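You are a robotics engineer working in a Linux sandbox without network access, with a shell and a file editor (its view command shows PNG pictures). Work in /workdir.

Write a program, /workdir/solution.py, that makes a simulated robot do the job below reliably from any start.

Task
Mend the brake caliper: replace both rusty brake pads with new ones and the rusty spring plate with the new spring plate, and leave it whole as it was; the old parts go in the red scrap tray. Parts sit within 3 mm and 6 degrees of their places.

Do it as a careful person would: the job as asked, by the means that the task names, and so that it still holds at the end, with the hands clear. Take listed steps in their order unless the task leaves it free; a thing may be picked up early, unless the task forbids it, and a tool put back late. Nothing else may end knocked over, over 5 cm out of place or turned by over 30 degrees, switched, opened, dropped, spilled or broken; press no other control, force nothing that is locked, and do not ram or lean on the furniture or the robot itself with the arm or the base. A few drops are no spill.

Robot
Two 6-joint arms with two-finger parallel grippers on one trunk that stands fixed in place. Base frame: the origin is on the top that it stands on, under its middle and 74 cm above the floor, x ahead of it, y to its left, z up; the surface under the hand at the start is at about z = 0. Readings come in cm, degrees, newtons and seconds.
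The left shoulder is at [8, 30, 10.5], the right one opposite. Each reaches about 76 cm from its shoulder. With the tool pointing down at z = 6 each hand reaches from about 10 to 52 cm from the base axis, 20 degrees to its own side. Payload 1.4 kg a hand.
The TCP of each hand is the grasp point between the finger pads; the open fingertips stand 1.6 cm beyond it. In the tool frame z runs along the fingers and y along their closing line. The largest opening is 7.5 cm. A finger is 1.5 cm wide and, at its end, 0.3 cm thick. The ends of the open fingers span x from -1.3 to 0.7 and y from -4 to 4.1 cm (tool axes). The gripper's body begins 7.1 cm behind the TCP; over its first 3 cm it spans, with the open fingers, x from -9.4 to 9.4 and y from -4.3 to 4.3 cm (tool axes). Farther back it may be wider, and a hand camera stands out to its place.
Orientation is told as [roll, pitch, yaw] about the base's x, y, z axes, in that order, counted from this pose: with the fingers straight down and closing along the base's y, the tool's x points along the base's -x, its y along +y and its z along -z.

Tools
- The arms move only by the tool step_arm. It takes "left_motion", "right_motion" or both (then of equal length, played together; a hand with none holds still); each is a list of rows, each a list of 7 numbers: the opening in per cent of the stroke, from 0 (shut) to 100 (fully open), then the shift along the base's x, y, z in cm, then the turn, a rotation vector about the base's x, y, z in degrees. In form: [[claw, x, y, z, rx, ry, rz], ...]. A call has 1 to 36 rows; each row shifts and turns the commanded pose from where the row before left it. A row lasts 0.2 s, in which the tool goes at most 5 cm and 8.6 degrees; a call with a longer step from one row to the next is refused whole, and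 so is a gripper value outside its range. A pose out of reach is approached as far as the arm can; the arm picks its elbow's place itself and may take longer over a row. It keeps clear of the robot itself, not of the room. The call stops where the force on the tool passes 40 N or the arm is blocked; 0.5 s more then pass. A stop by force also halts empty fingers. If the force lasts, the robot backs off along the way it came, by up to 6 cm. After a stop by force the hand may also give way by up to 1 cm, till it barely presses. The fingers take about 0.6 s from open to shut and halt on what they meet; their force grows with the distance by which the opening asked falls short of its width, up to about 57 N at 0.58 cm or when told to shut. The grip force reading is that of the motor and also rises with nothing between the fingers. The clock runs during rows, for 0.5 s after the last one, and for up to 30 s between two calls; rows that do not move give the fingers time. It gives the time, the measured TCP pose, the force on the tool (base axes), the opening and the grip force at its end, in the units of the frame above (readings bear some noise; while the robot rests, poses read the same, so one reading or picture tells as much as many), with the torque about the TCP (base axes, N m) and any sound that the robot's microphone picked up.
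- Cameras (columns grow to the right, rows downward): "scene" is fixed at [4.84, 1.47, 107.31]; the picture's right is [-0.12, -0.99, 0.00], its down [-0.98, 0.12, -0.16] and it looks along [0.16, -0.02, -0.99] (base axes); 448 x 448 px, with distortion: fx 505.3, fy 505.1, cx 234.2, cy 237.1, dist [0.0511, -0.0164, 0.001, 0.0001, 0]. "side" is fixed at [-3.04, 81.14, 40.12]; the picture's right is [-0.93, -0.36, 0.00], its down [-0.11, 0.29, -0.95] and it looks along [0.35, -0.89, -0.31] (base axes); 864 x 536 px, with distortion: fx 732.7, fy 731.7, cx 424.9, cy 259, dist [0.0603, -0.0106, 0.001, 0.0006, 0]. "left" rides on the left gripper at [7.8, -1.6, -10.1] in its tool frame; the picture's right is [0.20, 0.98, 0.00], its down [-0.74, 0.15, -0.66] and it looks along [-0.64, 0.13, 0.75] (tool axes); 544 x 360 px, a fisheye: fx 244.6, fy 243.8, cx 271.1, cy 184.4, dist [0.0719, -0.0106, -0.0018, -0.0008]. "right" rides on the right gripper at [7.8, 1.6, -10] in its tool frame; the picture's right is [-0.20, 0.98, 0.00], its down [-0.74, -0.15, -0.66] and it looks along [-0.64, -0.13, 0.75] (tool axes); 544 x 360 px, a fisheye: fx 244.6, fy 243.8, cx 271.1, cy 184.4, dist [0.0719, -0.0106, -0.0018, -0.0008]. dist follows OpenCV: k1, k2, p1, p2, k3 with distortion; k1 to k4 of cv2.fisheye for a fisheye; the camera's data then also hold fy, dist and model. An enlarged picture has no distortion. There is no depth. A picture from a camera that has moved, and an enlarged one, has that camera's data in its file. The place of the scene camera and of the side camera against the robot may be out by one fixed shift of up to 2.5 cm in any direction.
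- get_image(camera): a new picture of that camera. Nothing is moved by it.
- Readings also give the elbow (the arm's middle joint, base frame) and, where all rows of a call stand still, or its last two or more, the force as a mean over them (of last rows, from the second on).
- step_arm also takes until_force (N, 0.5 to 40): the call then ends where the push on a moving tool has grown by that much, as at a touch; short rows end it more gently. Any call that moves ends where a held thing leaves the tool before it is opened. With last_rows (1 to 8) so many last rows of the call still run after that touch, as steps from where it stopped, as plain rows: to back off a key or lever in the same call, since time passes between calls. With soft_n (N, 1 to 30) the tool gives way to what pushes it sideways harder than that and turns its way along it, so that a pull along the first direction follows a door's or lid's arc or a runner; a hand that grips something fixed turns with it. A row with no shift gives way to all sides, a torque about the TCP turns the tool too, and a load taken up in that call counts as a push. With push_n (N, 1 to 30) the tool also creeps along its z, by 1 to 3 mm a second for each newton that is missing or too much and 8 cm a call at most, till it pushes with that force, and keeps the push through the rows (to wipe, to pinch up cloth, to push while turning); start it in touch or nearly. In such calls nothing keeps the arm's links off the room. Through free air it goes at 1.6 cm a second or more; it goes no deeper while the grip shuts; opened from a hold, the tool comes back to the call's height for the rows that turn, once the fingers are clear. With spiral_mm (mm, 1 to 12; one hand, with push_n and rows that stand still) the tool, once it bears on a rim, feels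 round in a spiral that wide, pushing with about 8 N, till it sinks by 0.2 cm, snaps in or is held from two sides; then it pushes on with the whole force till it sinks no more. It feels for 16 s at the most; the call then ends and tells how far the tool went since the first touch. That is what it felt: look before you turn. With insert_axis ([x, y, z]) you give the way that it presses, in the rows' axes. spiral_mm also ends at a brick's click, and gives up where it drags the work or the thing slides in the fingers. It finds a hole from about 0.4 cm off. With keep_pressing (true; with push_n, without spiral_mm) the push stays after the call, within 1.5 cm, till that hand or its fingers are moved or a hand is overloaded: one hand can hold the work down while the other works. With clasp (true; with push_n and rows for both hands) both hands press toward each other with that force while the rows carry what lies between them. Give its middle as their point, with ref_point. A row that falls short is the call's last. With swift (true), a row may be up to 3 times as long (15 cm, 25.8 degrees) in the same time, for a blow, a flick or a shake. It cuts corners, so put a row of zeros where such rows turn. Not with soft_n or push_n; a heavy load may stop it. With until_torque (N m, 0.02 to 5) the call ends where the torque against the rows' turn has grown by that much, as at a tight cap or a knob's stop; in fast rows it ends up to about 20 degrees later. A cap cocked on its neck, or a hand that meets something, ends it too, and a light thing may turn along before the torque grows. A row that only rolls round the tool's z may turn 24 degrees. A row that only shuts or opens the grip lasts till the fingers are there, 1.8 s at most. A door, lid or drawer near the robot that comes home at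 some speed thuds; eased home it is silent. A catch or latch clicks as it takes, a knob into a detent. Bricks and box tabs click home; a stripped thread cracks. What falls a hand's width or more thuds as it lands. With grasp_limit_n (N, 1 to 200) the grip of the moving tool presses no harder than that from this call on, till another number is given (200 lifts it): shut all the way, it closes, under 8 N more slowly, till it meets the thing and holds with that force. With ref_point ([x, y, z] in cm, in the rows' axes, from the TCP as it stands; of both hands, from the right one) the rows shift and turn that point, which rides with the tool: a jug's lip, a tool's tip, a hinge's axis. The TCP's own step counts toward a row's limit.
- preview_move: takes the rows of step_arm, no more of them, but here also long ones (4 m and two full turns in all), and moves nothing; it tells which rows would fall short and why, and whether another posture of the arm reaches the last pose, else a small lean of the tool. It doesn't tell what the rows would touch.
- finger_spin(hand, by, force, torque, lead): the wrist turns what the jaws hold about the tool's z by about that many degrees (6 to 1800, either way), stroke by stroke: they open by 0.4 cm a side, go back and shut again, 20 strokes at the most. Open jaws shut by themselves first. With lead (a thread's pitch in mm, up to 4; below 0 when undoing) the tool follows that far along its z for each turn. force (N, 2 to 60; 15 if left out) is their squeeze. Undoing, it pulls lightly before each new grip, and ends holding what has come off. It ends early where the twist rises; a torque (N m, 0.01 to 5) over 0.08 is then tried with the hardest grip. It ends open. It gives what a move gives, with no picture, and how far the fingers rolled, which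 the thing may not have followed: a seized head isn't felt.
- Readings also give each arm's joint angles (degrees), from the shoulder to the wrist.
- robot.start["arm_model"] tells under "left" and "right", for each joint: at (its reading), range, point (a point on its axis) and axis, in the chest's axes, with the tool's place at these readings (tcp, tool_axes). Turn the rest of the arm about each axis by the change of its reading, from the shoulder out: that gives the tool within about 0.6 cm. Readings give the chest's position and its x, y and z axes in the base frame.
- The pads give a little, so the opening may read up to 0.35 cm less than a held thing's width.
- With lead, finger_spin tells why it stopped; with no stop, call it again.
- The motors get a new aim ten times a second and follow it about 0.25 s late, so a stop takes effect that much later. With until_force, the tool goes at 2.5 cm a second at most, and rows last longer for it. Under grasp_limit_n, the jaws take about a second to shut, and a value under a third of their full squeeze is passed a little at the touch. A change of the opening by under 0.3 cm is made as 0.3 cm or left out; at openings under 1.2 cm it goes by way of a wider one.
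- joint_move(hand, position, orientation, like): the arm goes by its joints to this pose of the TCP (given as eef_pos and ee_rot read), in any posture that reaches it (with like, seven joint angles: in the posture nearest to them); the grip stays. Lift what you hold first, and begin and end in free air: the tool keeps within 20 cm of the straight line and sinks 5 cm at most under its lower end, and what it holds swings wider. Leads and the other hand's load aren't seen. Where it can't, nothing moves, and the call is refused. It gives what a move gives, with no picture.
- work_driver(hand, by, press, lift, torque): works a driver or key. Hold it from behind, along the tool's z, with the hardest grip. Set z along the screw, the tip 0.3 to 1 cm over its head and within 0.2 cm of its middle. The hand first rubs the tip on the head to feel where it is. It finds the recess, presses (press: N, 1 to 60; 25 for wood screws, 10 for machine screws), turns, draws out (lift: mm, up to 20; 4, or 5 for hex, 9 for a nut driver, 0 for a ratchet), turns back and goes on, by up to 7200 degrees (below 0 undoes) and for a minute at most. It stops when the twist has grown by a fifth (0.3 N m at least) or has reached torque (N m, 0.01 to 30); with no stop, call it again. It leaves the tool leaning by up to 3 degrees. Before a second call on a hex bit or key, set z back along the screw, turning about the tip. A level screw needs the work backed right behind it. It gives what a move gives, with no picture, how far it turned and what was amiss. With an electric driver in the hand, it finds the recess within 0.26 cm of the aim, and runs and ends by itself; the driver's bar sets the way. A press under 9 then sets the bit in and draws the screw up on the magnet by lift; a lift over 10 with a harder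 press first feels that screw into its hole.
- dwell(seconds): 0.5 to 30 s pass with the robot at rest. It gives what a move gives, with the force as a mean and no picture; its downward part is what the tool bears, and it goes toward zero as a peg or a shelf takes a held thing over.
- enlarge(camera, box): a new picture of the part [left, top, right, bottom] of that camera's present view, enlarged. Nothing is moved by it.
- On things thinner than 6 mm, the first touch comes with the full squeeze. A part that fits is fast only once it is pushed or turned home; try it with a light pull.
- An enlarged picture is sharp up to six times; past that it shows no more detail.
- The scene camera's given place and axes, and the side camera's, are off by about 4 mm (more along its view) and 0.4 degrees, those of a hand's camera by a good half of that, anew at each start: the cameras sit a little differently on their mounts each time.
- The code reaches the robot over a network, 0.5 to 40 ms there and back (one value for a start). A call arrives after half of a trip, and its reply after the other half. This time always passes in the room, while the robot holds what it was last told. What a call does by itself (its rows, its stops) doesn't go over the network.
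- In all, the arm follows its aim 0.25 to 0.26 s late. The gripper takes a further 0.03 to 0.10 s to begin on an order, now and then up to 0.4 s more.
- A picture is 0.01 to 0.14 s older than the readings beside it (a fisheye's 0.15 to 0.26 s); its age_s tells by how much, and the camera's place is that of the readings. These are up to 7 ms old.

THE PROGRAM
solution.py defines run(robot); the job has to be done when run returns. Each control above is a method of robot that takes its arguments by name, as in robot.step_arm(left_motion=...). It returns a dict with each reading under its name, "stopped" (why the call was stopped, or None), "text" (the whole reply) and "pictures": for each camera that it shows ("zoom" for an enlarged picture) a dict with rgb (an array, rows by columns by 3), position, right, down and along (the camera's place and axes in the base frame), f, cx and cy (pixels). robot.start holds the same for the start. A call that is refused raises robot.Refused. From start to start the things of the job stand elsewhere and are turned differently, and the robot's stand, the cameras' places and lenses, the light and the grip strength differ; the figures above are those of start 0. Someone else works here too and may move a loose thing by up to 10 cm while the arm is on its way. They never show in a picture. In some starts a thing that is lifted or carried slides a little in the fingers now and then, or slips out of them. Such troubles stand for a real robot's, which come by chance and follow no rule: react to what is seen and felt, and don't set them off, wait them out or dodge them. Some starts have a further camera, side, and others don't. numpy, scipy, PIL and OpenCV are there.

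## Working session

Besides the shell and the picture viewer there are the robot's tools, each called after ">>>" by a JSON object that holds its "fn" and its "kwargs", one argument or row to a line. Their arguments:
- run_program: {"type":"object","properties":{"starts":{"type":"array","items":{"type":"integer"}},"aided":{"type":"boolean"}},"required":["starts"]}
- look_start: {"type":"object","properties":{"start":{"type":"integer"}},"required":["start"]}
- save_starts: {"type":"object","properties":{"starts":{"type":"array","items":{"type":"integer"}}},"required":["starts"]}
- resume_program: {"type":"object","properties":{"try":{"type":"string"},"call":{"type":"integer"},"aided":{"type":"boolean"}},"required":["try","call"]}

Start 0 reads:
clock: 0.0
left_eef_pos: [39.96, 29.65, 12.41]
left_ee_rot: [-0.5, -0.5, 0.4]
left_ft_force: [-0.9, -0.9, 0.2]
left_moment: [-0.01, -0.02, 0.01]
left_finger_gap: 7.51
left_gripper_force: 0.1
left_joint angles: [0.2, 24.7, 0.0, 74.6, 80.3, 89.5, 0.7]
left_elbow: [19.0, 29.91, 34.5]
right_eef_pos: [39.95, -29.69, 13.08]
right_ee_rot: [0.6, -0.4, -0.6]
right_ft_force: [-0.8, 0.0, 0.2]
right_moment: [0.0, -0.04, -0.02]
right_finger_gap: 7.51
right_gripper_force: 0.1
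right_joint angles: [0.2, 24.8, 0.0, 72.9, 81.9, 89.5, 0.8]
right_elbow: [19.1, -30.01, 34.49]
chest position: [-0.0, 0.01, 10.5]
chest axes: [[1.0, 0.0, 0.0], [0.0, 1.0, 0.0], [0.0, 0.0, 1.0]]
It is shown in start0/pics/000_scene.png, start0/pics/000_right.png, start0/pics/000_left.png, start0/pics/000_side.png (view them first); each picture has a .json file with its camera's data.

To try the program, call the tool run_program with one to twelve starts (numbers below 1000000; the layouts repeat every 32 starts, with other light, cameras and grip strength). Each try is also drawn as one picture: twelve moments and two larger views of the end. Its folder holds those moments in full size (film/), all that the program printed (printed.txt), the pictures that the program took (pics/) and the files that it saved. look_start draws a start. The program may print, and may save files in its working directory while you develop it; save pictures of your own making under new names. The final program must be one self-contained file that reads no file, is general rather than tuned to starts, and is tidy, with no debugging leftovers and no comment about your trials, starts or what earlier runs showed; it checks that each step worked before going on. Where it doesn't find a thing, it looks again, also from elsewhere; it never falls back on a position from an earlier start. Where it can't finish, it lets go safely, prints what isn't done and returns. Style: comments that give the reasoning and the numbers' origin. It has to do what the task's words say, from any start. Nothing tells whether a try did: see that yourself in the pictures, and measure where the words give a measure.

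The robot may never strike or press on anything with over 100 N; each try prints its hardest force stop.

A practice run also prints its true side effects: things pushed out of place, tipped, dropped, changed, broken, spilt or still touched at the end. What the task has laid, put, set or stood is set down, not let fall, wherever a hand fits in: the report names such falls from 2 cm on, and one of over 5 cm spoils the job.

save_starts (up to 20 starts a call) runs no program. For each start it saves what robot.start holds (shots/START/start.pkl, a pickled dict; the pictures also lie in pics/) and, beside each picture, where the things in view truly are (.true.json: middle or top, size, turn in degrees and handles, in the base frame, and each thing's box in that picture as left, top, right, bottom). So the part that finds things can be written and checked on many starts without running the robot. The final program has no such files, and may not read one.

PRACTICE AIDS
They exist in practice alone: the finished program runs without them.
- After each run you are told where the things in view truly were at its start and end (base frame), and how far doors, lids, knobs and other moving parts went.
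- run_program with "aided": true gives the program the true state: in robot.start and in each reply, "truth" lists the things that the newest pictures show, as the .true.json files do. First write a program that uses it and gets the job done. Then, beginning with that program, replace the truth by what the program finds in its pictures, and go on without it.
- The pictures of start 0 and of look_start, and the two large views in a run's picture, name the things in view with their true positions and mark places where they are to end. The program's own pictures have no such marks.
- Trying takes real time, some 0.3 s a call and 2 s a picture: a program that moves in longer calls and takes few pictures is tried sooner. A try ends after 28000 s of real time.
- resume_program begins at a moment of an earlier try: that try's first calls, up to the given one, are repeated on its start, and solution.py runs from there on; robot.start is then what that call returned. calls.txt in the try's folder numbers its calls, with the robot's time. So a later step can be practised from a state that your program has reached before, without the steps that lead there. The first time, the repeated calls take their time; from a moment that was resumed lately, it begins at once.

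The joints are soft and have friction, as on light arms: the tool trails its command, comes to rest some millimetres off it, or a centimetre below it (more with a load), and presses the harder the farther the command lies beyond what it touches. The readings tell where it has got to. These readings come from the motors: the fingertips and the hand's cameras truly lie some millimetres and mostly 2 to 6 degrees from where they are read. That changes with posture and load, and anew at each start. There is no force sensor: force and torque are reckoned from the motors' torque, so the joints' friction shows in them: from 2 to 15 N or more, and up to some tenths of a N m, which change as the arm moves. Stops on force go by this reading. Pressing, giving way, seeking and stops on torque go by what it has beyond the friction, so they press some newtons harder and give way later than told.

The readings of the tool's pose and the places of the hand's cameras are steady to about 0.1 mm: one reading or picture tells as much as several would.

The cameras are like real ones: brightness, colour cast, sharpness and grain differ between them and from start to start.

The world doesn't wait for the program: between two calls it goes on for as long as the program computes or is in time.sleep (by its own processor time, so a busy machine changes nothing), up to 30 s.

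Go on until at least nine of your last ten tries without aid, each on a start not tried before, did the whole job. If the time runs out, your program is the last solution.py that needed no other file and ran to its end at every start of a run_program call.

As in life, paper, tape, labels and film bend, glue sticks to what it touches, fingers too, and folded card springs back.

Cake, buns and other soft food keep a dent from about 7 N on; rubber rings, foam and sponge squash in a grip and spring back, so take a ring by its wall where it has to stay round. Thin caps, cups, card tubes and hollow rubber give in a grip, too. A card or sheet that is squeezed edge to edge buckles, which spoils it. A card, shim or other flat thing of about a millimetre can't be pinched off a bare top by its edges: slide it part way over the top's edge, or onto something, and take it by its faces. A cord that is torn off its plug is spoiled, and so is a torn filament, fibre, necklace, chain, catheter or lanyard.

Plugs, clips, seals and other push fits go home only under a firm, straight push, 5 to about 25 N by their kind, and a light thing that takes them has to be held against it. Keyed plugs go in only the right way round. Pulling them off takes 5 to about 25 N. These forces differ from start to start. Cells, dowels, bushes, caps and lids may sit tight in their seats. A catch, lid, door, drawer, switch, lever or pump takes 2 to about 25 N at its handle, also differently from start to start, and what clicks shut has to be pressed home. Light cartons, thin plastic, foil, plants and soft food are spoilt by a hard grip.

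```bash
cd /workdir; ls -laR . | head -50; cat start0/pics/*.json; nproc; free -g; python3 -c "import cv2, numpy, scipy; print(cv2.__version__, numpy.__version__, scipy.__version__)"; pip list 2>/dev/null
```

```text
.:
total 16
drwxr-xr-x  4 agent agent 4096 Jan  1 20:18 .
drwxr-xr-x 22 root  root  4096 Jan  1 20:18 ..
drwxr-xr-x  2 agent agent 4096 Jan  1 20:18 pics
drwxr-xr-x  3 agent agent 4096 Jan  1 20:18 start0

./pics:
total 8
drwxr-xr-x 2 agent agent 4096 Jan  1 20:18 .
drwxr-xr-x 4 agent agent 4096 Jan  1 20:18 ..

./start0:
total 12
drwxr-xr-x 3 agent agent 4096 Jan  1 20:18 .
drwxr-xr-x 4 agent agent 4096 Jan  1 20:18 ..
drwxr-xr-x 2 agent agent 4096 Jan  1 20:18 pics

./start0/pics:
total 1532
drwxr-xr-x 2 agent agent   4096 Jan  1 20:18 .
drwxr-xr-x 3 agent agent   4096 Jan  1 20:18 ..
-rw-r--r-- 1 agent agent    271 Jan  1  1970 000_left.json
-rw-r--r-- 1 agent agent 296373 Jan  1  1970 000_left.png
-rw-r--r-- 1 agent agent    274 Jan  1  1970 000_right.json
-rw-r--r-- 1 agent agent 292507 Jan  1  1970 000_right.png
-rw-r--r-- 1 agent agent    271 Jan  1  1970 000_scene.json
-rw-r--r-- 1 agent agent 334975 Jan  1  1970 000_scene.png
-rw-r--r-- 1 agent agent    272 Jan  1  1970 000_side.json
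-rw-r--r-- 1 agent agent 612872 Jan  1  1970 000_side.png
{"position": [32.01, 28.11, 22.36], "right": [-0.2085, 0.9779, -0.0111], "down": [0.732, 0.1636, 0.6613], "along": [0.6486, 0.1298, -0.75], "f": 244.6, "cx": 271.1, "cy": 184.4, "fy": 243.8, "dist": [0.0719, -0.0106, -0.0018, -0.0008], "model": "fisheye", "age_s": 0.195}{"position": [32.1, -28.05, 23.04], "right": [0.2143, 0.9767, 0.0101], "down": [0.7317, -0.1674, 0.6608], "along": [0.6471, -0.1343, -0.7505], "f": 244.6, "cx": 271.1, "cy": 184.4, "fy": 243.8, "dist": [0.0719, -0.0106, -0.0018, -0.0008], "model": "fisheye", "age_s": 0.215}{"position": [4.84, 1.47, 107.31], "right": [-0.1222, -0.9925, 0.0], "down": [-0.9794, 0.1206, -0.1623], "along": [0.161, -0.0198, -0.9867], "f": 505.3, "cx": 234.2, "cy": 237.1, "fy": 505.1, "dist": [0.0511, -0.0164, 0.001, 0.0001, 0], "model": "radial", "age_s": 0.094}{"position": [-3.04, 81.14, 40.12], "right": [-0.9318, -0.363, 0.0], "down": [-0.1113, 0.2856, -0.9519], "along": [0.3455, -0.8869, -0.3065], "f": 732.7, "cx": 424.9, "cy": 259.0, "fy": 731.7, "dist": [0.0603, -0.0106, 0.001, 0.0006, 0], "model": "radial", "age_s": 0.094}2
               total        used        free      shared  buff/cache   available
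Mem:               3           0           3           0           0           3
Swap:              0           0           0
4.12.0 2.3.5 1.16.1
```

View /workdir/start0/pics/000_scene.png

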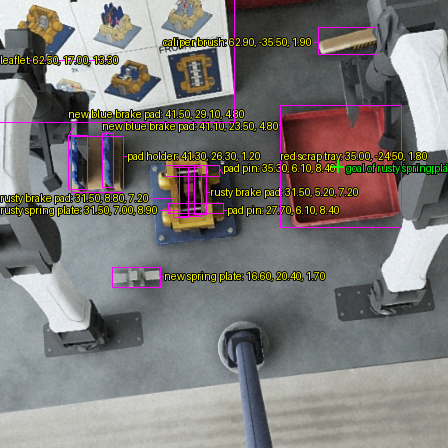

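View /workdir/start0/pics/000_side.png

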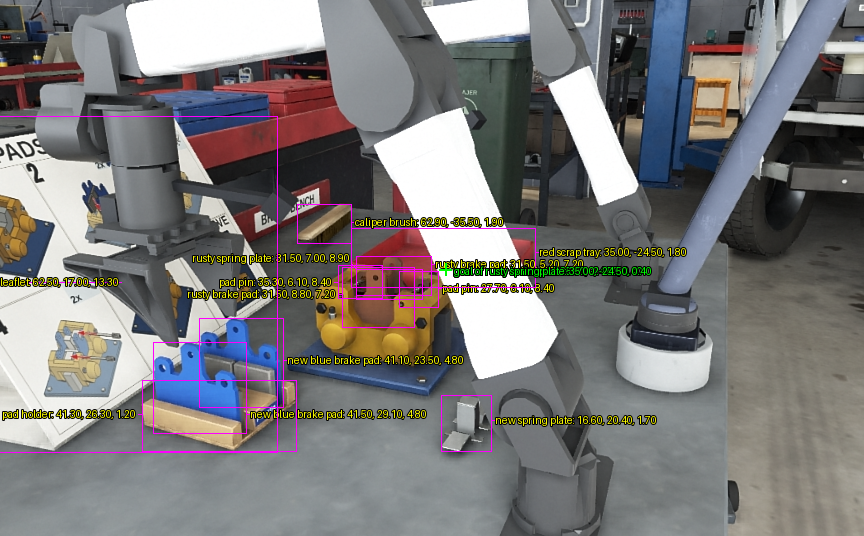

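View /workdir/start0/pics/000_left.png

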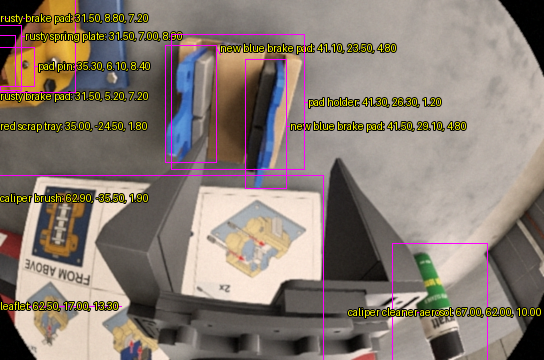

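View /workdir/start0/pics/000_right.png

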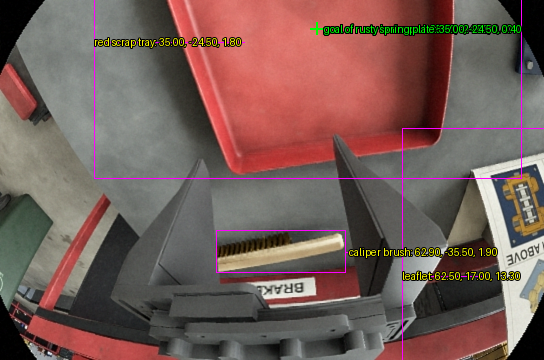

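>>> {"fn": "save_starts", "kwargs": {
  "starts": [0,1,2,3,4,5,6,7,8,9,10,11,12,13,14,15]
}}

```text
shots/0: start.pkl, pics/000_scene.true.json, pics/000_right.true.json, pics/000_left.true.json, pics/000_side.true.json
shots/1: start.pkl, pics/000_scene.true.json, pics/000_right.true.json, pics/000_left.true.json, pics/000_side.true.json
shots/2: start.pkl, pics/000_scene.true.json, pics/000_right.true.json, pics/000_left.true.json, pics/000_side.true.json
shots/3: start.pkl, pics/000_scene.true.json, pics/000_right.true.json, pics/000_left.true.json, pics/000_side.true.json
shots/4: start.pkl, pics/000_scene.true.json, pics/000_right.true.json, pics/000_left.true.json, pics/000_side.true.json
shots/5: start.pkl, pics/000_scene.true.json, pics/000_right.true.json, pics/000_left.true.json, pics/000_side.true.json
shots/6: start.pkl, pics/000_scene.true.json, pics/000_right.true.json, pics/000_left.true.json, pics/000_side.true.json
shots/7: start.pkl, pics/000_scene.true.json, pics/000_right.true.json, pics/000_left.true.json, pics/000_side.true.json
shots/8: start.pkl, pics/000_scene.true.json, pics/000_right.true.json, pics/000_left.true.json, pics/000_side.true.json
shots/9: start.pkl, pics/000_scene.true.json, pics/000_right.true.json, pics/000_left.true.json, pics/000_side.true.json
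shots/10: start.pkl, pics/000_scene.true.json, pics/000_right.true.json, pics/000_left.true.json, pics/000_side.true.json
shots/11: start.pkl, pics/000_scene.true.json, pics/000_right.true.json, pics/000_left.true.json, pics/000_side.true.json
shots/12: start.pkl, pics/000_scene.true.json, pics/000_right.true.json, pics/000_left.true.json, pics/000_side.true.json
shots/13: start.pkl, pics/000_scene.true.json, pics/000_right.true.json, pics/000_left.true.json, pics/000_side.true.json
shots/14: start.pkl, pics/000_scene.true.json, pics/000_right.true.json, pics/000_left.true.json, pics/000_side.true.json
shots/15: start.pkl, pics/000_scene.true.json, pics/000_right.true.json, pics/000_left.true.json, pics/000_side.true.json
```

>>> {"fn": "save_starts", "kwargs": {
  "starts": [16,17,18,19,20,21,22,23,24,25,26,27,28,29,30,31]
}}

```text
shots/16: start.pkl, pics/000_scene.true.json, pics/000_right.true.json, pics/000_left.true.json, pics/000_side.true.json
shots/17: start.pkl, pics/000_scene.true.json, pics/000_right.true.json, pics/000_left.true.json, pics/000_side.true.json
shots/18: start.pkl, pics/000_scene.true.json, pics/000_right.true.json, pics/000_left.true.json, pics/000_side.true.json
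shots/19: start.pkl, pics/000_scene.true.json, pics/000_right.true.json, pics/000_left.true.json, pics/000_side.true.json
shots/20: start.pkl, pics/000_scene.true.json, pics/000_right.true.json, pics/000_left.true.json, pics/000_side.true.json
shots/21: start.pkl, pics/000_scene.true.json, pics/000_right.true.json, pics/000_left.true.json, pics/000_side.true.json
shots/22: start.pkl, pics/000_scene.true.json, pics/000_right.true.json, pics/000_left.true.json, pics/000_side.true.json
shots/23: start.pkl, pics/000_scene.true.json, pics/000_right.true.json, pics/000_left.true.json, pics/000_side.true.json
shots/24: start.pkl, pics/000_scene.true.json, pics/000_right.true.json, pics/000_left.true.json, pics/000_side.true.json
shots/25: start.pkl, pics/000_scene.true.json, pics/000_right.true.json, pics/000_left.true.json, pics/000_side.true.json
shots/26: start.pkl, pics/000_scene.true.json, pics/000_right.true.json, pics/000_left.true.json, pics/000_side.true.json
shots/27: start.pkl, pics/000_scene.true.json, pics/000_right.true.json, pics/000_left.true.json, pics/000_side.true.json
shots/28: start.pkl, pics/000_scene.true.json, pics/000_right.true.json, pics/000_left.true.json, pics/000_side.true.json
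shots/29: start.pkl, pics/000_scene.true.json, pics/000_right.true.json, pics/000_left.true.json, pics/000_side.true.json
shots/30: start.pkl, pics/000_scene.true.json, pics/000_right.true.json, pics/000_left.true.json, pics/000_side.true.json
shots/31: start.pkl, pics/000_scene.true.json, pics/000_right.true.json, pics/000_left.true.json, pics/000_side.true.json
```

```bash
cd /workdir; ls -la shots/0 shots/0/pics; cat shots/0/pics/000_scene.true.json; echo; python3 -c "
import pickle
s=pickle.load(open('shots/0/start.pkl','rb'))
for k,v in s.items():
    if k!='pictures': print(k,':',v)
for k,v in s['pictures'].items():
    print(k,{a:(b if a!='rgb' else b.shape) for a,b in v.items()})
"; for i in $(seq 0 31); do ls shots/$i/pics | grep -c png; done | tr '\n' ' '
```

```text
shots/0:
total 3112
drwxr-xr-x  3 agent agent    4096 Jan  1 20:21 .
drwxr-xr-x 34 agent agent    4096 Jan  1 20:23 ..
drwxr-xr-x  2 agent agent    4096 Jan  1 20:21 pics
-rw-r--r--  1 agent agent 3171870 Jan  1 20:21 start.pkl

shots/0/pics:
total 1564
drwxr-xr-x 2 agent agent   4096 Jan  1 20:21 .
drwxr-xr-x 3 agent agent   4096 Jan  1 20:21 ..
-rw-r--r-- 1 agent agent    271 Jan  1  1970 000_left.json
-rw-r--r-- 1 agent agent 289814 Jan  1  1970 000_left.png
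-rw-r--r-- 1 agent agent   2177 Jan  1  1970 000_left.true.json
-rw-r--r-- 1 agent agent    274 Jan  1  1970 000_right.json
-rw-r--r-- 1 agent agent 302927 Jan  1  1970 000_right.png
-rw-r--r-- 1 agent agent   1958 Jan  1  1970 000_right.true.json
-rw-r--r-- 1 agent agent    271 Jan  1  1970 000_scene.json
-rw-r--r-- 1 agent agent 337031 Jan  1  1970 000_scene.png
-rw-r--r-- 1 agent agent   2213 Jan  1  1970 000_scene.true.json
-rw-r--r-- 1 agent agent    272 Jan  1  1970 000_side.json
-rw-r--r-- 1 agent agent 623858 Jan  1  1970 000_side.png
-rw-r--r-- 1 agent agent   2220 Jan  1  1970 000_side.true.json
{"time_s": 0.0, "things": [{"name": "new blue brake pad", "centre": [41.1, 23.5, 4.8], "size": [1.5, 10.0, 8.8], "yaw": -94.0, "tilt": 0, "foot_top_z": [0.4, 9.2], "box": [102, 133, 113, 187]}, {"name": "new blue brake pad", "centre": [41.5, 29.1, 4.8], "size": [1.5, 10.0, 8.8], "yaw": 86.0, "tilt": 0, "foot_top_z": [0.4, 9.2], "box": [68, 135, 87, 189]}, {"name": "new spring plate", "centre": [16.6, 20.4, 1.7], "size": [3.9, 9.8, 3.4], "yaw": 178.0, "tilt": 0, "foot_top_z": [0.0, 3.4], "box": [112, 267, 160, 287]}, {"name": "pad pin", "centre": [27.7, 6.1, 8.4], "size": [1.3, 1.3, 10.7], "yaw": -90.0, "tilt": 90, "foot_top_z": [7.8, 9.1], "box": [168, 203, 223, 213]}, {"name": "pad pin", "centre": [35.3, 6.1, 8.4], "size": [1.3, 1.3, 10.7], "yaw": -90.0, "tilt": 90, "foot_top_z": [7.8, 9.1], "box": [165, 165, 219, 176]}, {"name": "rusty brake pad", "centre": [31.5, 5.2, 7.2], "size": [1.5, 10.0, 8.8], "yaw": -90.0, "tilt": 0, "foot_top_z": [2.8, 11.6], "box": [194, 165, 206, 214]}, {"name": "rusty brake pad", "centre": [31.5, 8.8, 7.2], "size": [1.5, 10.0, 8.8], "yaw": 90.0, "tilt": 0, "foot_top_z": [2.8, 11.6], "box": [173, 167, 188, 217]}, {"name": "rusty spring plate",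 "centre": [31.5, 7.0, 8.9], "size": [3.9, 9.8, 3.4], "yaw": -90.0, "tilt": 0, "foot_top_z": [7.2, 10.6], "box": [179, 167, 201, 216]}, {"name": "red scrap tray inside", "top": [35.0, -24.5, 0.4], "size": [20.4, 22.4], "yaw": -90.0}, {"name": "pad holder", "centre": [41.3, 26.3, 1.2], "size": [10.0, 11.2, 2.4], "yaw": -94.0, "tilt": 0, "foot_top_z": [0.0, 2.4], "box": [71, 136, 123, 192]}, {"name": "red scrap tray", "centre": [35.0, -24.5, 1.8], "size": [22.0, 24.0, 3.5], "yaw": -90.0, "tilt": 0, "foot_top_z": [0.0, 3.5], "box": [280, 105, 401, 227]}, {"name": "leaflet", "centre": [62.5, 17.0, 13.3], "size": [42.0, 19.3, 26.5], "yaw": -86.0, "tilt": 0, "foot_top_z": [0.0, 26.5], "box": [-6, -3, 234, 122]}, {"name": "caliper brush", "centre": [62.9, -35.5, 1.9], "size": [23.0, 2.8, 3.8], "yaw": -81.0, "tilt": 0, "foot_top_z": [0.0, 3.8], "box": [318, 27, 377, 54]}, {"name": "caliper cleaner aerosol", "centre": [67.0, 62.0, 10.0], "size": [5.8, 5.8, 20.0], "yaw": -82.0, "tilt": 0, "foot_top_z": [0.0, 20.0]}]}
stopped : None
text : clock: 0.0
left_eef_pos: [39.96, 29.65, 12.41]
left_ee_rot: [-0.5, -0.5, 0.4]
left_ft_force: [-0.9, -0.9, 0.2]
left_moment: [-0.01, -0.02, 0.01]
left_finger_gap: 7.51
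left_gripper_force: 0.1
left_joint angles: [0.2, 24.7, 0.0, 74.6, 80.3, 89.5, 0.7]
left_elbow: [19.0, 29.91, 34.5]
right_eef_pos: [39.95, -29.69, 13.08]
right_ee_rot: [0.6, -0.4, -0.6]
right_ft_force: [-0.8, 0.0, 0.2]
right_moment: [0.0, -0.04, -0.02]
right_finger_gap: 7.51
right_gripper_force: 0.1
right_joint angles: [0.2, 24.8, 0.0, 72.9, 81.9, 89.5, 0.8]
right_elbow: [19.1, -30.01, 34.49]
chest position: [-0.0, 0.01, 10.5]
chest axes: [[1.0, 0.0, 0.0], [0.0, 1.0, 0.0], [0.0, 0.0, 1.0]]
clock : 0.0
left_eef_pos : [39.96, 29.65, 12.41]
left_ee_rot : [-0.5, -0.5, 0.4]
left_ft_force : [-0.9, -0.9, 0.2]
left_moment : [-0.01, -0.02, 0.01]
left_finger_gap : 7.51
left_gripper_force : 0.1
left_joint angles : [0.2, 24.7, 0.0, 74.6, 80.3, 89.5, 0.7]
left_elbow : [19.0, 29.91, 34.5]
right_eef_pos : [39.95, -29.69, 13.08]
right_ee_rot : [0.6, -0.4, -0.6]
right_ft_force : [-0.8, 0.0, 0.2]
right_moment : [0.0, -0.04, -0.02]
right_finger_gap : 7.51
right_gripper_force : 0.1
right_joint angles : [0.2, 24.8, 0.0, 72.9, 81.9, 89.5, 0.8]
right_elbow : [19.1, -30.01, 34.49]
chest position : [-0.0, 0.01, 10.5]
chest axes : [[1.0, 0.0, 0.0], [0.0, 1.0, 0.0], [0.0, 0.0, 1.0]]
arm_model : {'left': {'at': [0.23, 24.66, 0.0, 74.58, 80.3, 89.49, 0.66], 'range': [[-148.0, 173.0], [-88.0, 118.0], [0.0, 0.0], [2.0, 175.0], [-88.0, 88.0], [2.0, 178.0], [-118.0, 118.0]], 'point': [[6.0, 30.0, -4.09], [8.0, 29.99, 0.0], [8.0, 29.99, 0.0], [19.01, 29.94, 24.0], [44.16, 29.84, 25.99], [48.17, 29.83, 18.62], [44.25, 29.81, 15.06]], 'axis': [[0.0, 0.0, -1.0], [0.0041, 1.0, 0.0], [0.0, 0.0, 0.0], [0.0041, 1.0, 0.0], [0.0041, 1.0, 0.0], [1.0, -0.0041, 0.0081], [-0.0081, 0.0089, 0.9999]], 'slides': [False, False, False, False, False, False, False], 'tcp': [39.95, 29.66, 1.92], 'tool_axes': [[-0.9999, -0.0075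, -0.008], [-0.0074, 0.9999, -0.009], [0.0081, -0.0089, -0.9999]]}, 'right': {'at': [0.18, 24.81, 0.0, 72.87, 81.91, 89.45, 0.76], 'range': [[-148.0, 173.0], [-88.0, 118.0], [0.0, 0.0], [2.0, 175.0], [-88.0, 88.0], [2.0, 178.0], [-118.0, 118.0]], 'point': [[6.0, -30.0, -4.09], [8.0, -29.99, 0.0], [8.0, -29.99, 0.0], [19.08, -29.96, 23.97], [44.16, -29.88, 26.64], [48.16, -29.87, 19.26], [44.24, -29.85, 15.71]], 'axis': [[0.0, 0.0, 1.0], [-0.0031, 1.0, 0.0], [0.0, 0.0, 0.0], [-0.0031, 1.0, 0.0], [-0.0031, 1.0, 0.0], [-1.0, -0.0031, -0.007], [0.0069, 0.0096, -0.9999]], 'slides': [False, False, False, False, False, False, False], 'tcp': [39.93, -29.68, 2.58], 'tool_axes': [[-0.9999, 0.01, -0.0068], [0.01, 0.9999, 0.0096], [0.0069, 0.0096, -0.9999]]}}
scene {'position': array([  4.84,   1.47, 107.31]), 'right': array([-0.1222, -0.9925,  0.    ]), 'down': array([-0.9794,  0.1206, -0.1623]), 'along': array([ 0.161 , -0.0198, -0.9867]), 'f': 505.3, 'cx': 234.2, 'cy': 237.1, 'fy': 505.1, 'dist': array([ 0.0511, -0.0164,  0.001 ,  0.0001,  0.    ]), 'model': 'radial', 'age_s': 0.094, 'rgb': (448, 448, 3)}
right {'position': array([ 32.1 , -28.05,  23.04]), 'right': array([0.2143, 0.9767, 0.0101]), 'down': array([ 0.7317, -0.1674,  0.6608]), 'along': array([ 0.6471, -0.1343, -0.7505]), 'f': 244.6, 'cx': 271.1, 'cy': 184.4, 'fy': 243.8, 'dist': array([ 0.0719, -0.0106, -0.0018, -0.0008]), 'model': 'fisheye', 'age_s': 0.215, 'rgb': (360, 544, 3)}
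left {'position': array([32.01, 28.11, 22.36]), 'right': array([-0.2085,  0.9779, -0.0111]), 'down': array([0.732 , 0.1636, 0.6613]), 'along': array([ 0.6486,  0.1298, -0.75  ]), 'f': 244.6, 'cx': 271.1, 'cy': 184.4, 'fy': 243.8, 'dist': array([ 0.0719, -0.0106, -0.0018, -0.0008]), 'model': 'fisheye', 'age_s': 0.195, 'rgb': (360, 544, 3)}
side {'position': array([-3.04, 81.14, 40.12]), 'right': array([-0.9318, -0.363 ,  0.    ]), 'down': array([-0.1113,  0.2856, -0.9519]), 'along': array([ 0.3455, -0.8869, -0.3065]), 'f': 732.7, 'cx': 424.9, 'cy': 259.0, 'fy': 731.7, 'dist': array([ 0.0603, -0.0106,  0.001 ,  0.0006,  0.    ]), 'model': 'radial', 'age_s': 0.094, 'rgb': (536, 864, 3)}
4 4 4 4 4 4 4 4 4 4 4 4 4 4 4 4 4 4 4 4 4 4 4 4 4 4 4 4 4 4 4 4 
```

```bash
cd /workdir; mkdir -p dev; cat > dev/truths.py <<'E'
import json,pickle,sys
for i in range(32):
    t=json.load(open(f'shots/{i}/pics/000_scene.true.json'))['things']
    s=pickle.load(open(f'shots/{i}/start.pkl','rb'))
    d={}
    for x in t: d.setdefault(x['name'],[]).append(x)
    def f(x): 
        c=x.get('centre',x.get('top')); return f"({c[0]:.1f},{c[1]:.1f},{c[2]:.1f})@{x['yaw']:.0f}"
    print(i,' | '.join(n[:9]+' '+' '.join(f(x) for x in d.get(n,[])) for n in ['rusty spring plate','pad pin','pad holder','new spring plate','red scrap tray','leaflet']), '| cam',s['pictures']['scene']['position'], list(s['pictures']))
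    print('    ', [ (x['name'],x['size']) for x in t if x['name'] in('rusty spring plate','new spring plate')] , [x['size'] for x in d['pad pin']][:1], [x['size'] for x in d['rusty brake pad']][:1],[x['size'] for x in d['red scrap tray']][:1], s['left_eef_pos'], s['right_eef_pos'], sorted(set(d)-{'rusty spring plate','pad pin','pad holder','new spring plate','red scrap tray','leaflet','new blue brake pad','rusty brake pad','red scrap tray inside'}))
E
python3 dev/truths.py
python3 - <<'E'
from PIL import Image
ims=[Image.open(f'/workdir/shots/{i}/pics/000_scene.png') for i in range(32)]
for k in range(2):
    W=Image.new('RGB',(448*4,448*4))
    for j in range(16): W.paste(ims[k*16+j],((j%4)*448,(j//4)*448))
    W.save(f'/workdir/dev/scenes{k}.png')
E
```

```text
0 rusty spr (31.5,7.0,8.9)@-90 | pad pin (27.7,6.1,8.4)@-90 (35.3,6.1,8.4)@-90 | pad holde (41.3,26.3,1.2)@-94 | new sprin (16.6,20.4,1.7)@178 | red scrap (35.0,-24.5,1.8)@-90 | leaflet (62.5,17.0,13.3)@-86 | cam [  4.84   1.47 107.31] ['scene', 'right', 'left', 'side']
     [('new spring plate', [3.9, 9.8, 3.4]), ('rusty spring plate', [3.9, 9.8, 3.4])] [[1.3, 1.3, 10.7]] [[1.5, 10.0, 8.8]] [[22.0, 24.0, 3.5]] [39.96, 29.65, 12.41] [39.95, -29.69, 13.08] ['caliper brush', 'caliper cleaner aerosol']
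1 rusty spr (31.5,7.0,8.9)@-90 | pad pin (27.7,6.1,8.4)@-90 (35.3,6.1,8.4)@-90 | pad holde (28.9,33.6,1.2)@-59 | new sprin (26.6,52.0,1.7)@-5 | red scrap (35.0,-24.5,1.8)@-90 | leaflet (55.2,16.3,13.3)@-77 | cam [ 37.83  -7.14 109.71] ['scene', 'right', 'left', 'side']
     [('new spring plate', [3.9, 9.8, 3.4]), ('rusty spring plate', [3.9, 9.8, 3.4])] [[1.3, 1.3, 10.7]] [[1.5, 10.0, 8.8]] [[22.0, 24.0, 3.5]] [39.96, 29.65, 13.04] [39.95, -29.71, 13.06] ['caliper brush', 'caliper cleaner aerosol', 'pad paste tub']
2 rusty spr (31.5,7.0,8.9)@-90 | pad pin (27.7,6.1,8.4)@-90 (35.3,6.1,8.4)@-90 | pad holde (24.4,24.1,1.2)@-74 | new sprin (38.6,42.9,1.7)@122 | red scrap (35.0,-24.5,1.8)@-90 | leaflet (54.3,11.8,13.3)@-92 | cam [-11.25  23.5  140.11] ['scene', 'right', 'left', 'side']
     [('new spring plate', [3.9, 9.8, 3.4]), ('rusty spring plate', [3.9, 9.8, 3.4])] [[1.3, 1.3, 10.7]] [[1.5, 10.0, 8.8]] [[22.0, 24.0, 3.5]] [39.97, 29.65, 13.04] [39.94, -29.68, 13.04] ['caliper brush', 'caliper cleaner aerosol', 'pad paste tub']
3 rusty spr (38.5,-22.3,8.9)@-45 | pad pin (36.5,-25.6,8.4)@-45 (41.8,-20.2,8.4)@-45 | pad holde (19.6,-19.7,1.2)@-84 | new sprin (17.9,0.6,1.7)@151 | red scrap (63.3,-42.1,1.8)@-45 | leaflet (59.7,-0.8,13.3)@-48 | cam [  74.98 -112.42   35.62] ['scene', 'right', 'left', 'side']
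     [('new spring plate', [3.9, 9.8, 3.4]), ('rusty spring plate', [3.9, 9.8, 3.4])] [[1.3, 1.3, 10.7]] [[1.5, 10.0, 8.8]] [[22.0, 24.0, 3.5]] [30.87, 29.67, 13.07] [40.0, -29.74, 13.07] ['caliper cleaner aerosol', 'pad paste tub']
4 rusty spr (31.5,-22.3,8.9)@-45 | pad pin (29.4,-25.6,8.4)@-45 (34.8,-20.2,8.4)@-45 | pad holde (10.1,-14.4,1.2)@-23 | new sprin (35.1,-8.1,1.7)@-115 | red scrap (56.2,-42.1,1.8)@-45 | leaflet (52.6,-3.2,13.3)@-44 | cam [ 49.25  -6.15 112.51] ['scene', 'right', 'left', 'side']
     [('new spring plate', [3.9, 9.8, 3.4]), ('rusty spring plate', [3.9, 9.8, 3.4])] [[1.3, 1.3, 10.7]] [[1.5, 10.0, 8.8]] [[22.0, 24.0, 3.5]] [33.12, 29.49, 14.51] [39.95, -29.7, 13.07] ['caliper cleaner aerosol', 'pad paste tub', 'sleeve case', 'sleeve case lid']
5 rusty spr (31.5,7.0,8.9)@-90 | pad pin (27.7,6.1,8.4)@-90 (35.3,6.1,8.4)@-90 | pad holde (31.0,25.5,1.2)@-92 | new sprin (15.8,7.2,1.7)@-12 | red scrap (35.0,-24.5,1.8)@-90 | leaflet (59.7,9.5,13.3)@-93 | cam [  3.26  -4.81 104.15] ['scene', 'right', 'left', 'side']
     [('new spring plate', [3.9, 9.8, 3.4]), ('rusty spring plate', [3.9, 9.8, 3.4])] [[1.3, 1.3, 10.7]] [[1.5, 10.0, 8.8]] [[22.0, 24.0, 3.5]] [39.98, 29.69, 13.04] [39.95, -29.63, 13.08] ['caliper brush', 'caliper cleaner aerosol']
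6 rusty spr (31.5,7.0,8.9)@-90 | pad pin (27.7,6.1,8.4)@-90 (35.3,6.1,8.4)@-90 | pad holde (35.9,30.0,1.2)@-78 | new sprin (47.0,18.8,1.7)@-174 | red scrap (35.0,-24.5,1.8)@-90 | leaflet (62.4,12.4,13.3)@-89 | cam [ 12.6    0.87 100.89] ['scene', 'right', 'left', 'side']
     [('new spring plate', [3.9, 9.8, 3.4]), ('rusty spring plate', [3.9, 9.8, 3.4])] [[1.3, 1.3, 10.7]] [[1.5, 10.0, 8.8]] [[22.0, 24.0, 3.5]] [39.99, 29.64, 11.7] [39.95, -29.67, 13.05] ['caliper brush', 'caliper cleaner aerosol', 'pad paste tub']
7 rusty spr (31.5,7.0,8.9)@-90 | pad pin (27.7,6.1,8.4)@-90 (35.3,6.1,8.4)@-90 | pad holde (30.5,23.5,1.2)@-97 | new sprin (27.6,36.6,1.7)@65 | red scrap (35.0,-24.5,1.8)@-90 | leaflet (56.3,16.2,13.3)@-95 | cam [  1.6   -7.32 101.77] ['scene', 'right', 'left', 'side']
     [('new spring plate', [3.9, 9.8, 3.4]), ('rusty spring plate', [3.9, 9.8, 3.4])] [[1.3, 1.3, 10.7]] [[1.5, 10.0, 8.8]] [[22.0, 24.0, 3.5]] [39.93, 29.65, 13.0] [39.96, -29.66, 13.06] ['caliper brush', 'caliper cleaner aerosol', 'pad paste tub']
8 rusty spr (38.5,-22.3,8.9)@-45 | pad pin (36.5,-25.6,8.4)@-45 (41.8,-20.2,8.4)@-45 | pad holde (18.3,-6.1,1.2)@-58 | new sprin (11.0,10.8,1.7)@75 | red scrap (63.3,-42.1,1.8)@-45 | leaflet (52.5,4.2,13.3)@-46 | cam [ 36.43  -2.6  110.79] ['scene', 'right', 'left', 'side']
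     [('new spring plate', [3.9, 9.8, 3.4]), ('rusty spring plate', [3.9, 9.8, 3.4])] [[1.3, 1.3, 10.7]] [[1.5, 10.0, 8.8]] [[22.0, 24.0, 3.5]] [30.89, 29.67, 13.79] [39.97, -29.65, 13.09] ['caliper cleaner aerosol', 'pad paste tub']
9 rusty spr (38.5,-22.3,8.9)@-45 | pad pin (36.5,-25.6,8.4)@-45 (41.8,-20.2,8.4)@-45 | pad holde (19.8,-15.6,1.2)@-35 | new sprin (15.4,0.5,1.7)@142 | red scrap (63.3,-42.1,1.8)@-45 | leaflet (50.2,-4.6,13.3)@-47 | cam [ 45.29 -11.86 108.71] ['scene', 'right', 'left', 'side']
     [('new spring plate', [3.9, 9.8, 3.4]), ('rusty spring plate', [3.9, 9.8, 3.4])] [[1.3, 1.3, 10.7]] [[1.5, 10.0, 8.8]] [[22.0, 24.0, 3.5]] [38.94, 21.89, 13.72] [39.93, -29.66, 13.07] ['caliper cleaner aerosol', 'pad paste tub', 'sleeve case', 'sleeve case lid']
10 rusty spr (31.5,7.0,8.9)@-90 | pad pin (27.7,6.1,8.4)@-90 (35.3,6.1,8.4)@-90 | pad holde (27.2,22.4,1.2)@-87 | new sprin (42.1,47.3,1.7)@105 | red scrap (35.0,-24.5,1.8)@-90 | leaflet (58.4,15.1,13.3)@-89 | cam [-20.8  -50.92  75.35] ['scene', 'right', 'left', 'side']
     [('new spring plate', [3.9, 9.8, 3.4]), ('rusty spring plate', [3.9, 9.8, 3.4])] [[1.3, 1.3, 10.7]] [[1.5, 10.0, 8.8]] [[22.0, 24.0, 3.5]] [39.96, 29.66, 13.05] [39.96, -29.7, 13.04] ['caliper brush', 'caliper cleaner aerosol', 'pad paste tub']
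11 rusty spr (31.5,7.0,8.9)@-90 | pad pin (27.7,6.1,8.4)@-90 (35.3,6.1,8.4)@-90 | pad holde (30.7,24.5,1.2)@-84 | new sprin (33.6,44.8,1.7)@-59 | red scrap (35.0,-24.5,1.8)@-90 | leaflet (57.6,21.1,13.3)@-93 | cam [ 30.55 -26.76 102.17] ['scene', 'right', 'left', 'side']
     [('new spring plate', [3.9, 9.8, 3.4]), ('rusty spring plate', [3.9, 9.8, 3.4])] [[1.3, 1.3, 10.7]] [[1.5, 10.0, 8.8]] [[22.0, 24.0, 3.5]] [40.0, 29.67, 13.18] [39.95, -29.73, 13.07] ['caliper brush', 'caliper cleaner aerosol']
12 rusty spr (38.5,-22.3,8.9)@-45 | pad pin (36.5,-25.6,8.4)@-45 (41.8,-20.2,8.4)@-45 | pad holde (27.9,-7.6,1.2)@-56 | new sprin (22.3,5.1,1.7)@-110 | red scrap (63.3,-42.1,1.8)@-45 | leaflet (51.9,1.5,13.3)@-43 | cam [ 35.07   1.5  110.72] ['scene', 'right', 'left', 'side']
     [('new spring plate', [3.9, 9.8, 3.4]), ('rusty spring plate', [3.9, 9.8, 3.4])] [[1.3, 1.3, 10.7]] [[1.5, 10.0, 8.8]] [[22.0, 24.0, 3.5]] [30.86, 29.63, 13.24] [39.96, -29.7, 13.07] ['caliper cleaner aerosol', 'pad paste tub']
13 rusty spr (38.5,-22.3,8.9)@-45 | pad pin (36.5,-25.6,8.4)@-45 (41.8,-20.2,8.4)@-45 | pad holde (19.5,-14.1,1.2)@-43 | new sprin (34.5,-6.3,1.7)@-51 | red scrap (63.3,-42.1,1.8)@-45 | leaflet (56.6,-0.1,13.3)@-43 | cam [ 3.24 41.23 81.9 ] ['scene', 'right', 'left', 'side']
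     [('new spring plate', [3.9, 9.8, 3.4]), ('rusty spring plate', [3.9, 9.8, 3.4])] [[1.3, 1.3, 10.7]] [[1.5, 10.0, 8.8]] [[22.0, 24.0, 3.5]] [30.86, 29.66, 13.36] [39.73, -29.67, 13.19] ['caliper cleaner aerosol', 'pad paste tub']
14 rusty spr (31.5,7.0,8.9)@-90 | pad pin (27.7,6.1,8.4)@-90 (35.3,6.1,8.4)@-90 | pad holde (41.7,24.2,1.2)@-89 | new sprin (39.3,37.1,1.7)@-71 | red scrap (35.0,-24.5,1.8)@-90 | leaflet (61.5,2.5,13.3)@-87 | cam [ 35.25 -17.74 103.59] ['scene', 'right', 'left', 'side']
     [('new spring plate', [3.9, 9.8, 3.4]), ('rusty spring plate', [3.9, 9.8, 3.4])] [[1.3, 1.3, 10.7]] [[1.5, 10.0, 8.8]] [[22.0, 24.0, 3.5]] [39.93, 29.65, 13.13] [39.94, -29.71, 13.04] ['caliper brush', 'caliper cleaner aerosol', 'pad paste tub']
15 rusty spr (31.5,7.0,8.9)@-90 | pad pin (27.7,6.1,8.4)@-90 (35.3,6.1,8.4)@-90 | pad holde (33.2,30.0,1.2)@-84 | new sprin (16.3,19.7,1.7)@169 | red scrap (35.0,-24.5,1.8)@-90 | leaflet (59.9,3.1,13.3)@-86 | cam [ 10.62 -16.3   99.9 ] ['scene', 'right', 'left', 'side']
     [('new spring plate', [3.9, 9.8, 3.4]), ('rusty spring plate', [3.9, 9.8, 3.4])] [[1.3, 1.3, 10.7]] [[1.5, 10.0, 8.8]] [[22.0, 24.0, 3.5]] [39.97, 29.67, 12.27] [39.95, -29.7, 13.06] ['caliper brush', 'caliper cleaner aerosol', 'pad paste tub']
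16 rusty spr (31.5,-22.3,8.9)@-45 | pad pin (29.4,-25.6,8.4)@-45 (34.8,-20.2,8.4)@-45 | pad holde (14.5,-7.0,1.2)@-61 | new sprin (12.0,19.0,1.7)@114 | red scrap (56.2,-42.1,1.8)@-45 | leaflet (58.1,-5.0,13.3)@-47 | cam [  3.71  16.33 139.23] ['scene', 'right', 'left', 'side']
     [('new spring plate', [3.9, 9.8, 3.4]), ('rusty spring plate', [3.9, 9.8, 3.4])] [[1.3, 1.3, 10.7]] [[1.5, 10.0, 8.8]] [[22.0, 24.0, 3.5]] [30.87, 29.67, 14.32] [30.84, -29.69, 13.02] ['caliper cleaner aerosol', 'pad paste tub', 'sleeve case', 'sleeve case lid']
17 rusty spr (38.5,-22.3,8.9)@-45 | pad pin (36.5,-25.6,8.4)@-45 (41.8,-20.2,8.4)@-45 | pad holde (16.6,-13.8,1.2)@-77 | new sprin (14.8,5.1,1.7)@-68 | red scrap (63.3,-42.1,1.8)@-45 | leaflet (52.9,0.5,13.3)@-32 | cam [ 27.22 -10.37 107.41] ['scene', 'right', 'left', 'side']
     [('new spring plate', [3.9, 9.8, 3.4]), ('rusty spring plate', [3.9, 9.8, 3.4])] [[1.3, 1.3, 10.7]] [[1.5, 10.0, 8.8]] [[22.0, 24.0, 3.5]] [38.94, 21.87, 13.2] [39.92, -29.66, 13.09] ['caliper cleaner aerosol', 'pad paste tub', 'sleeve case', 'sleeve case lid']
18 rusty spr (31.5,7.0,8.9)@-90 | pad pin (27.7,6.1,8.4)@-90 (35.3,6.1,8.4)@-90 | pad holde (40.0,30.6,1.2)@-121 | new sprin (40.9,46.3,1.7)@55 | red scrap (35.0,-24.5,1.8)@-90 | leaflet (62.2,8.1,13.3)@-90 | cam [  6.99 -54.44  82.6 ] ['scene', 'right', 'left', 'side']
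     [('new spring plate', [3.9, 9.8, 3.4]), ('rusty spring plate', [3.9, 9.8, 3.4])] [[1.3, 1.3, 10.7]] [[1.5, 10.0, 8.8]] [[22.0, 24.0, 3.5]] [39.97, 29.59, 13.05] [39.95, -29.67, 13.07] ['caliper brush', 'caliper cleaner aerosol', 'pad paste tub']
19 rusty spr (31.5,7.0,8.9)@-90 | pad pin (27.7,6.1,8.4)@-90 (35.3,6.1,8.4)@-90 | pad holde (36.7,30.1,1.2)@-101 | new sprin (23.4,37.5,1.7)@13 | red scrap (35.0,-24.5,1.8)@-90 | leaflet (61.8,1.3,13.3)@-93 | cam [ 3.63 85.84 41.06] ['scene', 'right', 'left', 'side']
     [('new spring plate', [3.9, 9.8, 3.4]), ('rusty spring plate', [3.9, 9.8, 3.4])] [[1.3, 1.3, 10.7]] [[1.5, 10.0, 8.8]] [[22.0, 24.0, 3.5]] [39.99, 29.65, 13.06] [39.93, -29.67, 13.07] ['caliper brush', 'caliper cleaner aerosol']
20 rusty spr (31.5,-8.1,8.9)@-45 | pad pin (29.4,-11.4,8.4)@-45 (34.8,-6.1,8.4)@-45 | pad holde (12.1,-6.9,1.2)@-7 | new sprin (42.9,3.1,1.7)@-113 | red scrap (56.2,-27.9,1.8)@-45 | leaflet (57.0,10.9,13.3)@-43 | cam [ 20.46 -31.99 106.9 ] ['scene', 'right', 'left', 'side']
     [('new spring plate', [3.9, 9.8, 3.4]), ('rusty spring plate', [3.9, 9.8, 3.4])] [[1.3, 1.3, 10.7]] [[1.5, 10.0, 8.8]] [[22.0, 24.0, 3.5]] [30.81, 29.68, 14.2] [39.94, -29.67, 13.05] ['caliper cleaner aerosol', 'pad paste tub']
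21 rusty spr (31.5,7.0,8.9)@-90 | pad pin (27.7,6.1,8.4)@-90 (35.3,6.1,8.4)@-90 | pad holde (24.8,25.1,1.2)@-92 | new sprin (40.2,27.0,1.7)@-47 | red scrap (35.0,-24.5,1.8)@-90 | leaflet (59.5,-0.2,13.3)@-90 | cam [ 9.71 79.23 41.51] ['scene', 'right', 'left', 'side']
     [('new spring plate', [3.9, 9.8, 3.4]), ('rusty spring plate', [3.9, 9.8, 3.4])] [[1.3, 1.3, 10.7]] [[1.5, 10.0, 8.8]] [[22.0, 24.0, 3.5]] [39.95, 29.63, 12.24] [39.98, -29.74, 13.05] ['caliper brush', 'caliper cleaner aerosol', 'pad paste tub']
22 rusty spr (31.5,7.0,8.9)@-90 | pad pin (27.7,6.1,8.4)@-90 (35.3,6.1,8.4)@-90 | pad holde (35.0,24.9,1.2)@-71 | new sprin (21.4,34.3,1.7)@-180 | red scrap (35.0,-24.5,1.8)@-90 | leaflet (57.7,16.2,13.3)@-103 | cam [-24.47 -58.16  63.58] ['scene', 'right', 'left', 'side']
     [('new spring plate', [3.9, 9.8, 3.4]), ('rusty spring plate', [3.9, 9.8, 3.4])] [[1.3, 1.3, 10.7]] [[1.5, 10.0, 8.8]] [[22.0, 24.0, 3.5]] [39.93, 29.66, 13.03] [39.91, -29.68, 13.07] ['caliper brush', 'caliper cleaner aerosol', 'pad paste tub']
23 rusty spr (31.5,7.0,8.9)@-90 | pad pin (27.7,6.1,8.4)@-90 (35.3,6.1,8.4)@-90 | pad holde (26.6,25.0,1.2)@-73 | new sprin (32.4,38.5,1.7)@62 | red scrap (35.0,-24.5,1.8)@-90 | leaflet (58.4,19.1,13.3)@-104 | cam [ 21.22  -3.61 106.64] ['scene', 'right', 'left', 'side']
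     [('new spring plate', [3.9, 9.8, 3.4]), ('rusty spring plate', [3.9, 9.8, 3.4])] [[1.3, 1.3, 10.7]] [[1.5, 10.0, 8.8]] [[22.0, 24.0, 3.5]] [39.91, 29.6, 13.45] [39.91, -29.68, 13.06] ['caliper brush', 'caliper cleaner aerosol', 'pad paste tub']
24 rusty spr (31.5,7.0,8.9)@-90 | pad pin (27.7,6.1,8.4)@-90 (35.3,6.1,8.4)@-90 | pad holde (34.1,29.2,1.2)@-85 | new sprin (47.3,37.9,1.7)@96 | red scrap (35.0,-24.5,1.8)@-90 | leaflet (60.3,9.2,13.3)@-85 | cam [35.3  86.23 51.82] ['scene', 'right', 'left', 'side']
     [('new spring plate', [3.9, 9.8, 3.4]), ('rusty spring plate', [3.9, 9.8, 3.4])] [[1.3, 1.3, 10.7]] [[1.5, 10.0, 8.8]] [[22.0, 24.0, 3.5]] [39.98, 29.67, 13.33] [39.91, -29.67, 13.08] ['caliper brush', 'caliper cleaner aerosol', 'pad paste tub']
25 rusty spr (38.5,-22.3,8.9)@-45 | pad pin (36.5,-25.6,8.4)@-45 (41.8,-20.2,8.4)@-45 | pad holde (14.2,-11.1,1.2)@-64 | new sprin (8.7,11.7,1.7)@4 | red scrap (63.3,-42.1,1.8)@-45 | leaflet (51.5,-0.7,13.3)@-34 | cam [ 27.36  28.39 137.78] ['scene', 'right', 'left', 'side']
     [('new spring plate', [3.9, 9.8, 3.4]), ('rusty spring plate', [3.9, 9.8, 3.4])] [[1.3, 1.3, 10.7]] [[1.5, 10.0, 8.8]] [[22.0, 24.0, 3.5]] [38.93, 21.85, 13.07] [39.95, -29.7, 13.08] ['caliper cleaner aerosol', 'pad paste tub', 'sleeve case', 'sleeve case lid']
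26 rusty spr (31.5,7.0,8.9)@-90 | pad pin (27.7,6.1,8.4)@-90 (35.3,6.1,8.4)@-90 | pad holde (38.3,24.1,1.2)@-112 | new sprin (35.3,40.1,1.7)@-106 | red scrap (35.0,-24.5,1.8)@-90 | leaflet (59.2,5.7,13.3)@-90 | cam [ 9.79 85.3  44.98] ['scene', 'right', 'left', 'side']
     [('new spring plate', [3.9, 9.8, 3.4]), ('rusty spring plate', [3.9, 9.8, 3.4])] [[1.3, 1.3, 10.7]] [[1.5, 10.0, 8.8]] [[22.0, 24.0, 3.5]] [39.93, 29.61, 12.98] [39.97, -29.69, 13.06] ['caliper brush', 'caliper cleaner aerosol', 'pad paste tub']
27 rusty spr (31.5,7.0,8.9)@-90 | pad pin (27.7,6.1,8.4)@-90 (35.3,6.1,8.4)@-90 | pad holde (32.4,26.6,1.2)@-110 | new sprin (48.5,40.4,1.7)@-116 | red scrap (35.0,-24.5,1.8)@-90 | leaflet (61.0,8.0,13.3)@-88 | cam [  6.03 -49.34  89.62] ['scene', 'right', 'left', 'side']
     [('new spring plate', [3.9, 9.8, 3.4]), ('rusty spring plate', [3.9, 9.8, 3.4])] [[1.3, 1.3, 10.7]] [[1.5, 10.0, 8.8]] [[22.0, 24.0, 3.5]] [39.94, 29.63, 13.39] [39.98, -29.66, 13.05] ['caliper brush', 'caliper cleaner aerosol', 'pad paste tub']
28 rusty spr (31.5,7.0,8.9)@-90 | pad pin (27.7,6.1,8.4)@-90 (35.3,6.1,8.4)@-90 | pad holde (23.8,31.8,1.2)@-97 | new sprin (29.6,46.3,1.7)@1 | red scrap (35.0,-24.5,1.8)@-90 | leaflet (55.0,20.2,13.3)@-93 | cam [ 33.64   6.04 108.97] ['scene', 'right', 'left', 'side']
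     [('new spring plate', [3.9, 9.8, 3.4]), ('rusty spring plate', [3.9, 9.8, 3.4])] [[1.3, 1.3, 10.7]] [[1.5, 10.0, 8.8]] [[22.0, 24.0, 3.5]] [39.98, 29.64, 13.04] [40.0, -29.69, 13.07] ['caliper brush', 'caliper cleaner aerosol', 'pad paste tub']
29 rusty spr (31.5,7.0,8.9)@-90 | pad pin (27.7,6.1,8.4)@-90 (35.3,6.1,8.4)@-90 | pad holde (40.1,22.5,1.2)@-108 | new sprin (47.7,43.4,1.7)@46 | red scrap (35.0,-24.5,1.8)@-90 | leaflet (60.6,9.5,13.3)@-91 | cam [-34.8  -53.02  49.63] ['scene', 'right', 'left', 'side']
     [('new spring plate', [3.9, 9.8, 3.4]), ('rusty spring plate', [3.9, 9.8, 3.4])] [[1.3, 1.3, 10.7]] [[1.5, 10.0, 8.8]] [[22.0, 24.0, 3.5]] [39.97, 29.58, 13.03] [39.93, -29.67, 13.06] ['caliper brush', 'caliper cleaner aerosol', 'pad paste tub']
30 rusty spr (31.5,7.0,8.9)@-90 | pad pin (27.7,6.1,8.4)@-90 (35.3,6.1,8.4)@-90 | pad holde (40.4,25.6,1.2)@-92 | new sprin (16.5,21.5,1.7)@-143 | red scrap (35.0,-24.5,1.8)@-90 | leaflet (60.3,9.3,13.3)@-86 | cam [-38.29  49.99  46.27] ['scene', 'right', 'left', 'side']
     [('new spring plate', [3.9, 9.8, 3.4]), ('rusty spring plate', [3.9, 9.8, 3.4])] [[1.3, 1.3, 10.7]] [[1.5, 10.0, 8.8]] [[22.0, 24.0, 3.5]] [39.89, 29.65, 13.05] [39.91, -29.69, 13.06] ['caliper brush', 'caliper cleaner aerosol', 'pad paste tub']
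31 rusty spr (31.5,7.0,8.9)@-90 | pad pin (27.7,6.1,8.4)@-90 (35.3,6.1,8.4)@-90 | pad holde (35.0,23.2,1.2)@-89 | new sprin (17.8,9.8,1.7)@-8 | red scrap (35.0,-24.5,1.8)@-90 | leaflet (56.4,17.1,13.3)@-96 | cam [-11.47   8.54 102.36] ['scene', 'right', 'left', 'side']
     [('new spring plate', [3.9, 9.8, 3.4]), ('rusty spring plate', [3.9, 9.8, 3.4])] [[1.3, 1.3, 10.7]] [[1.5, 10.0, 8.8]] [[22.0, 24.0, 3.5]] [39.89, 29.65, 13.01] [39.96, -29.69, 13.07] ['caliper brush', 'caliper cleaner aerosol', 'pad paste tub']
```

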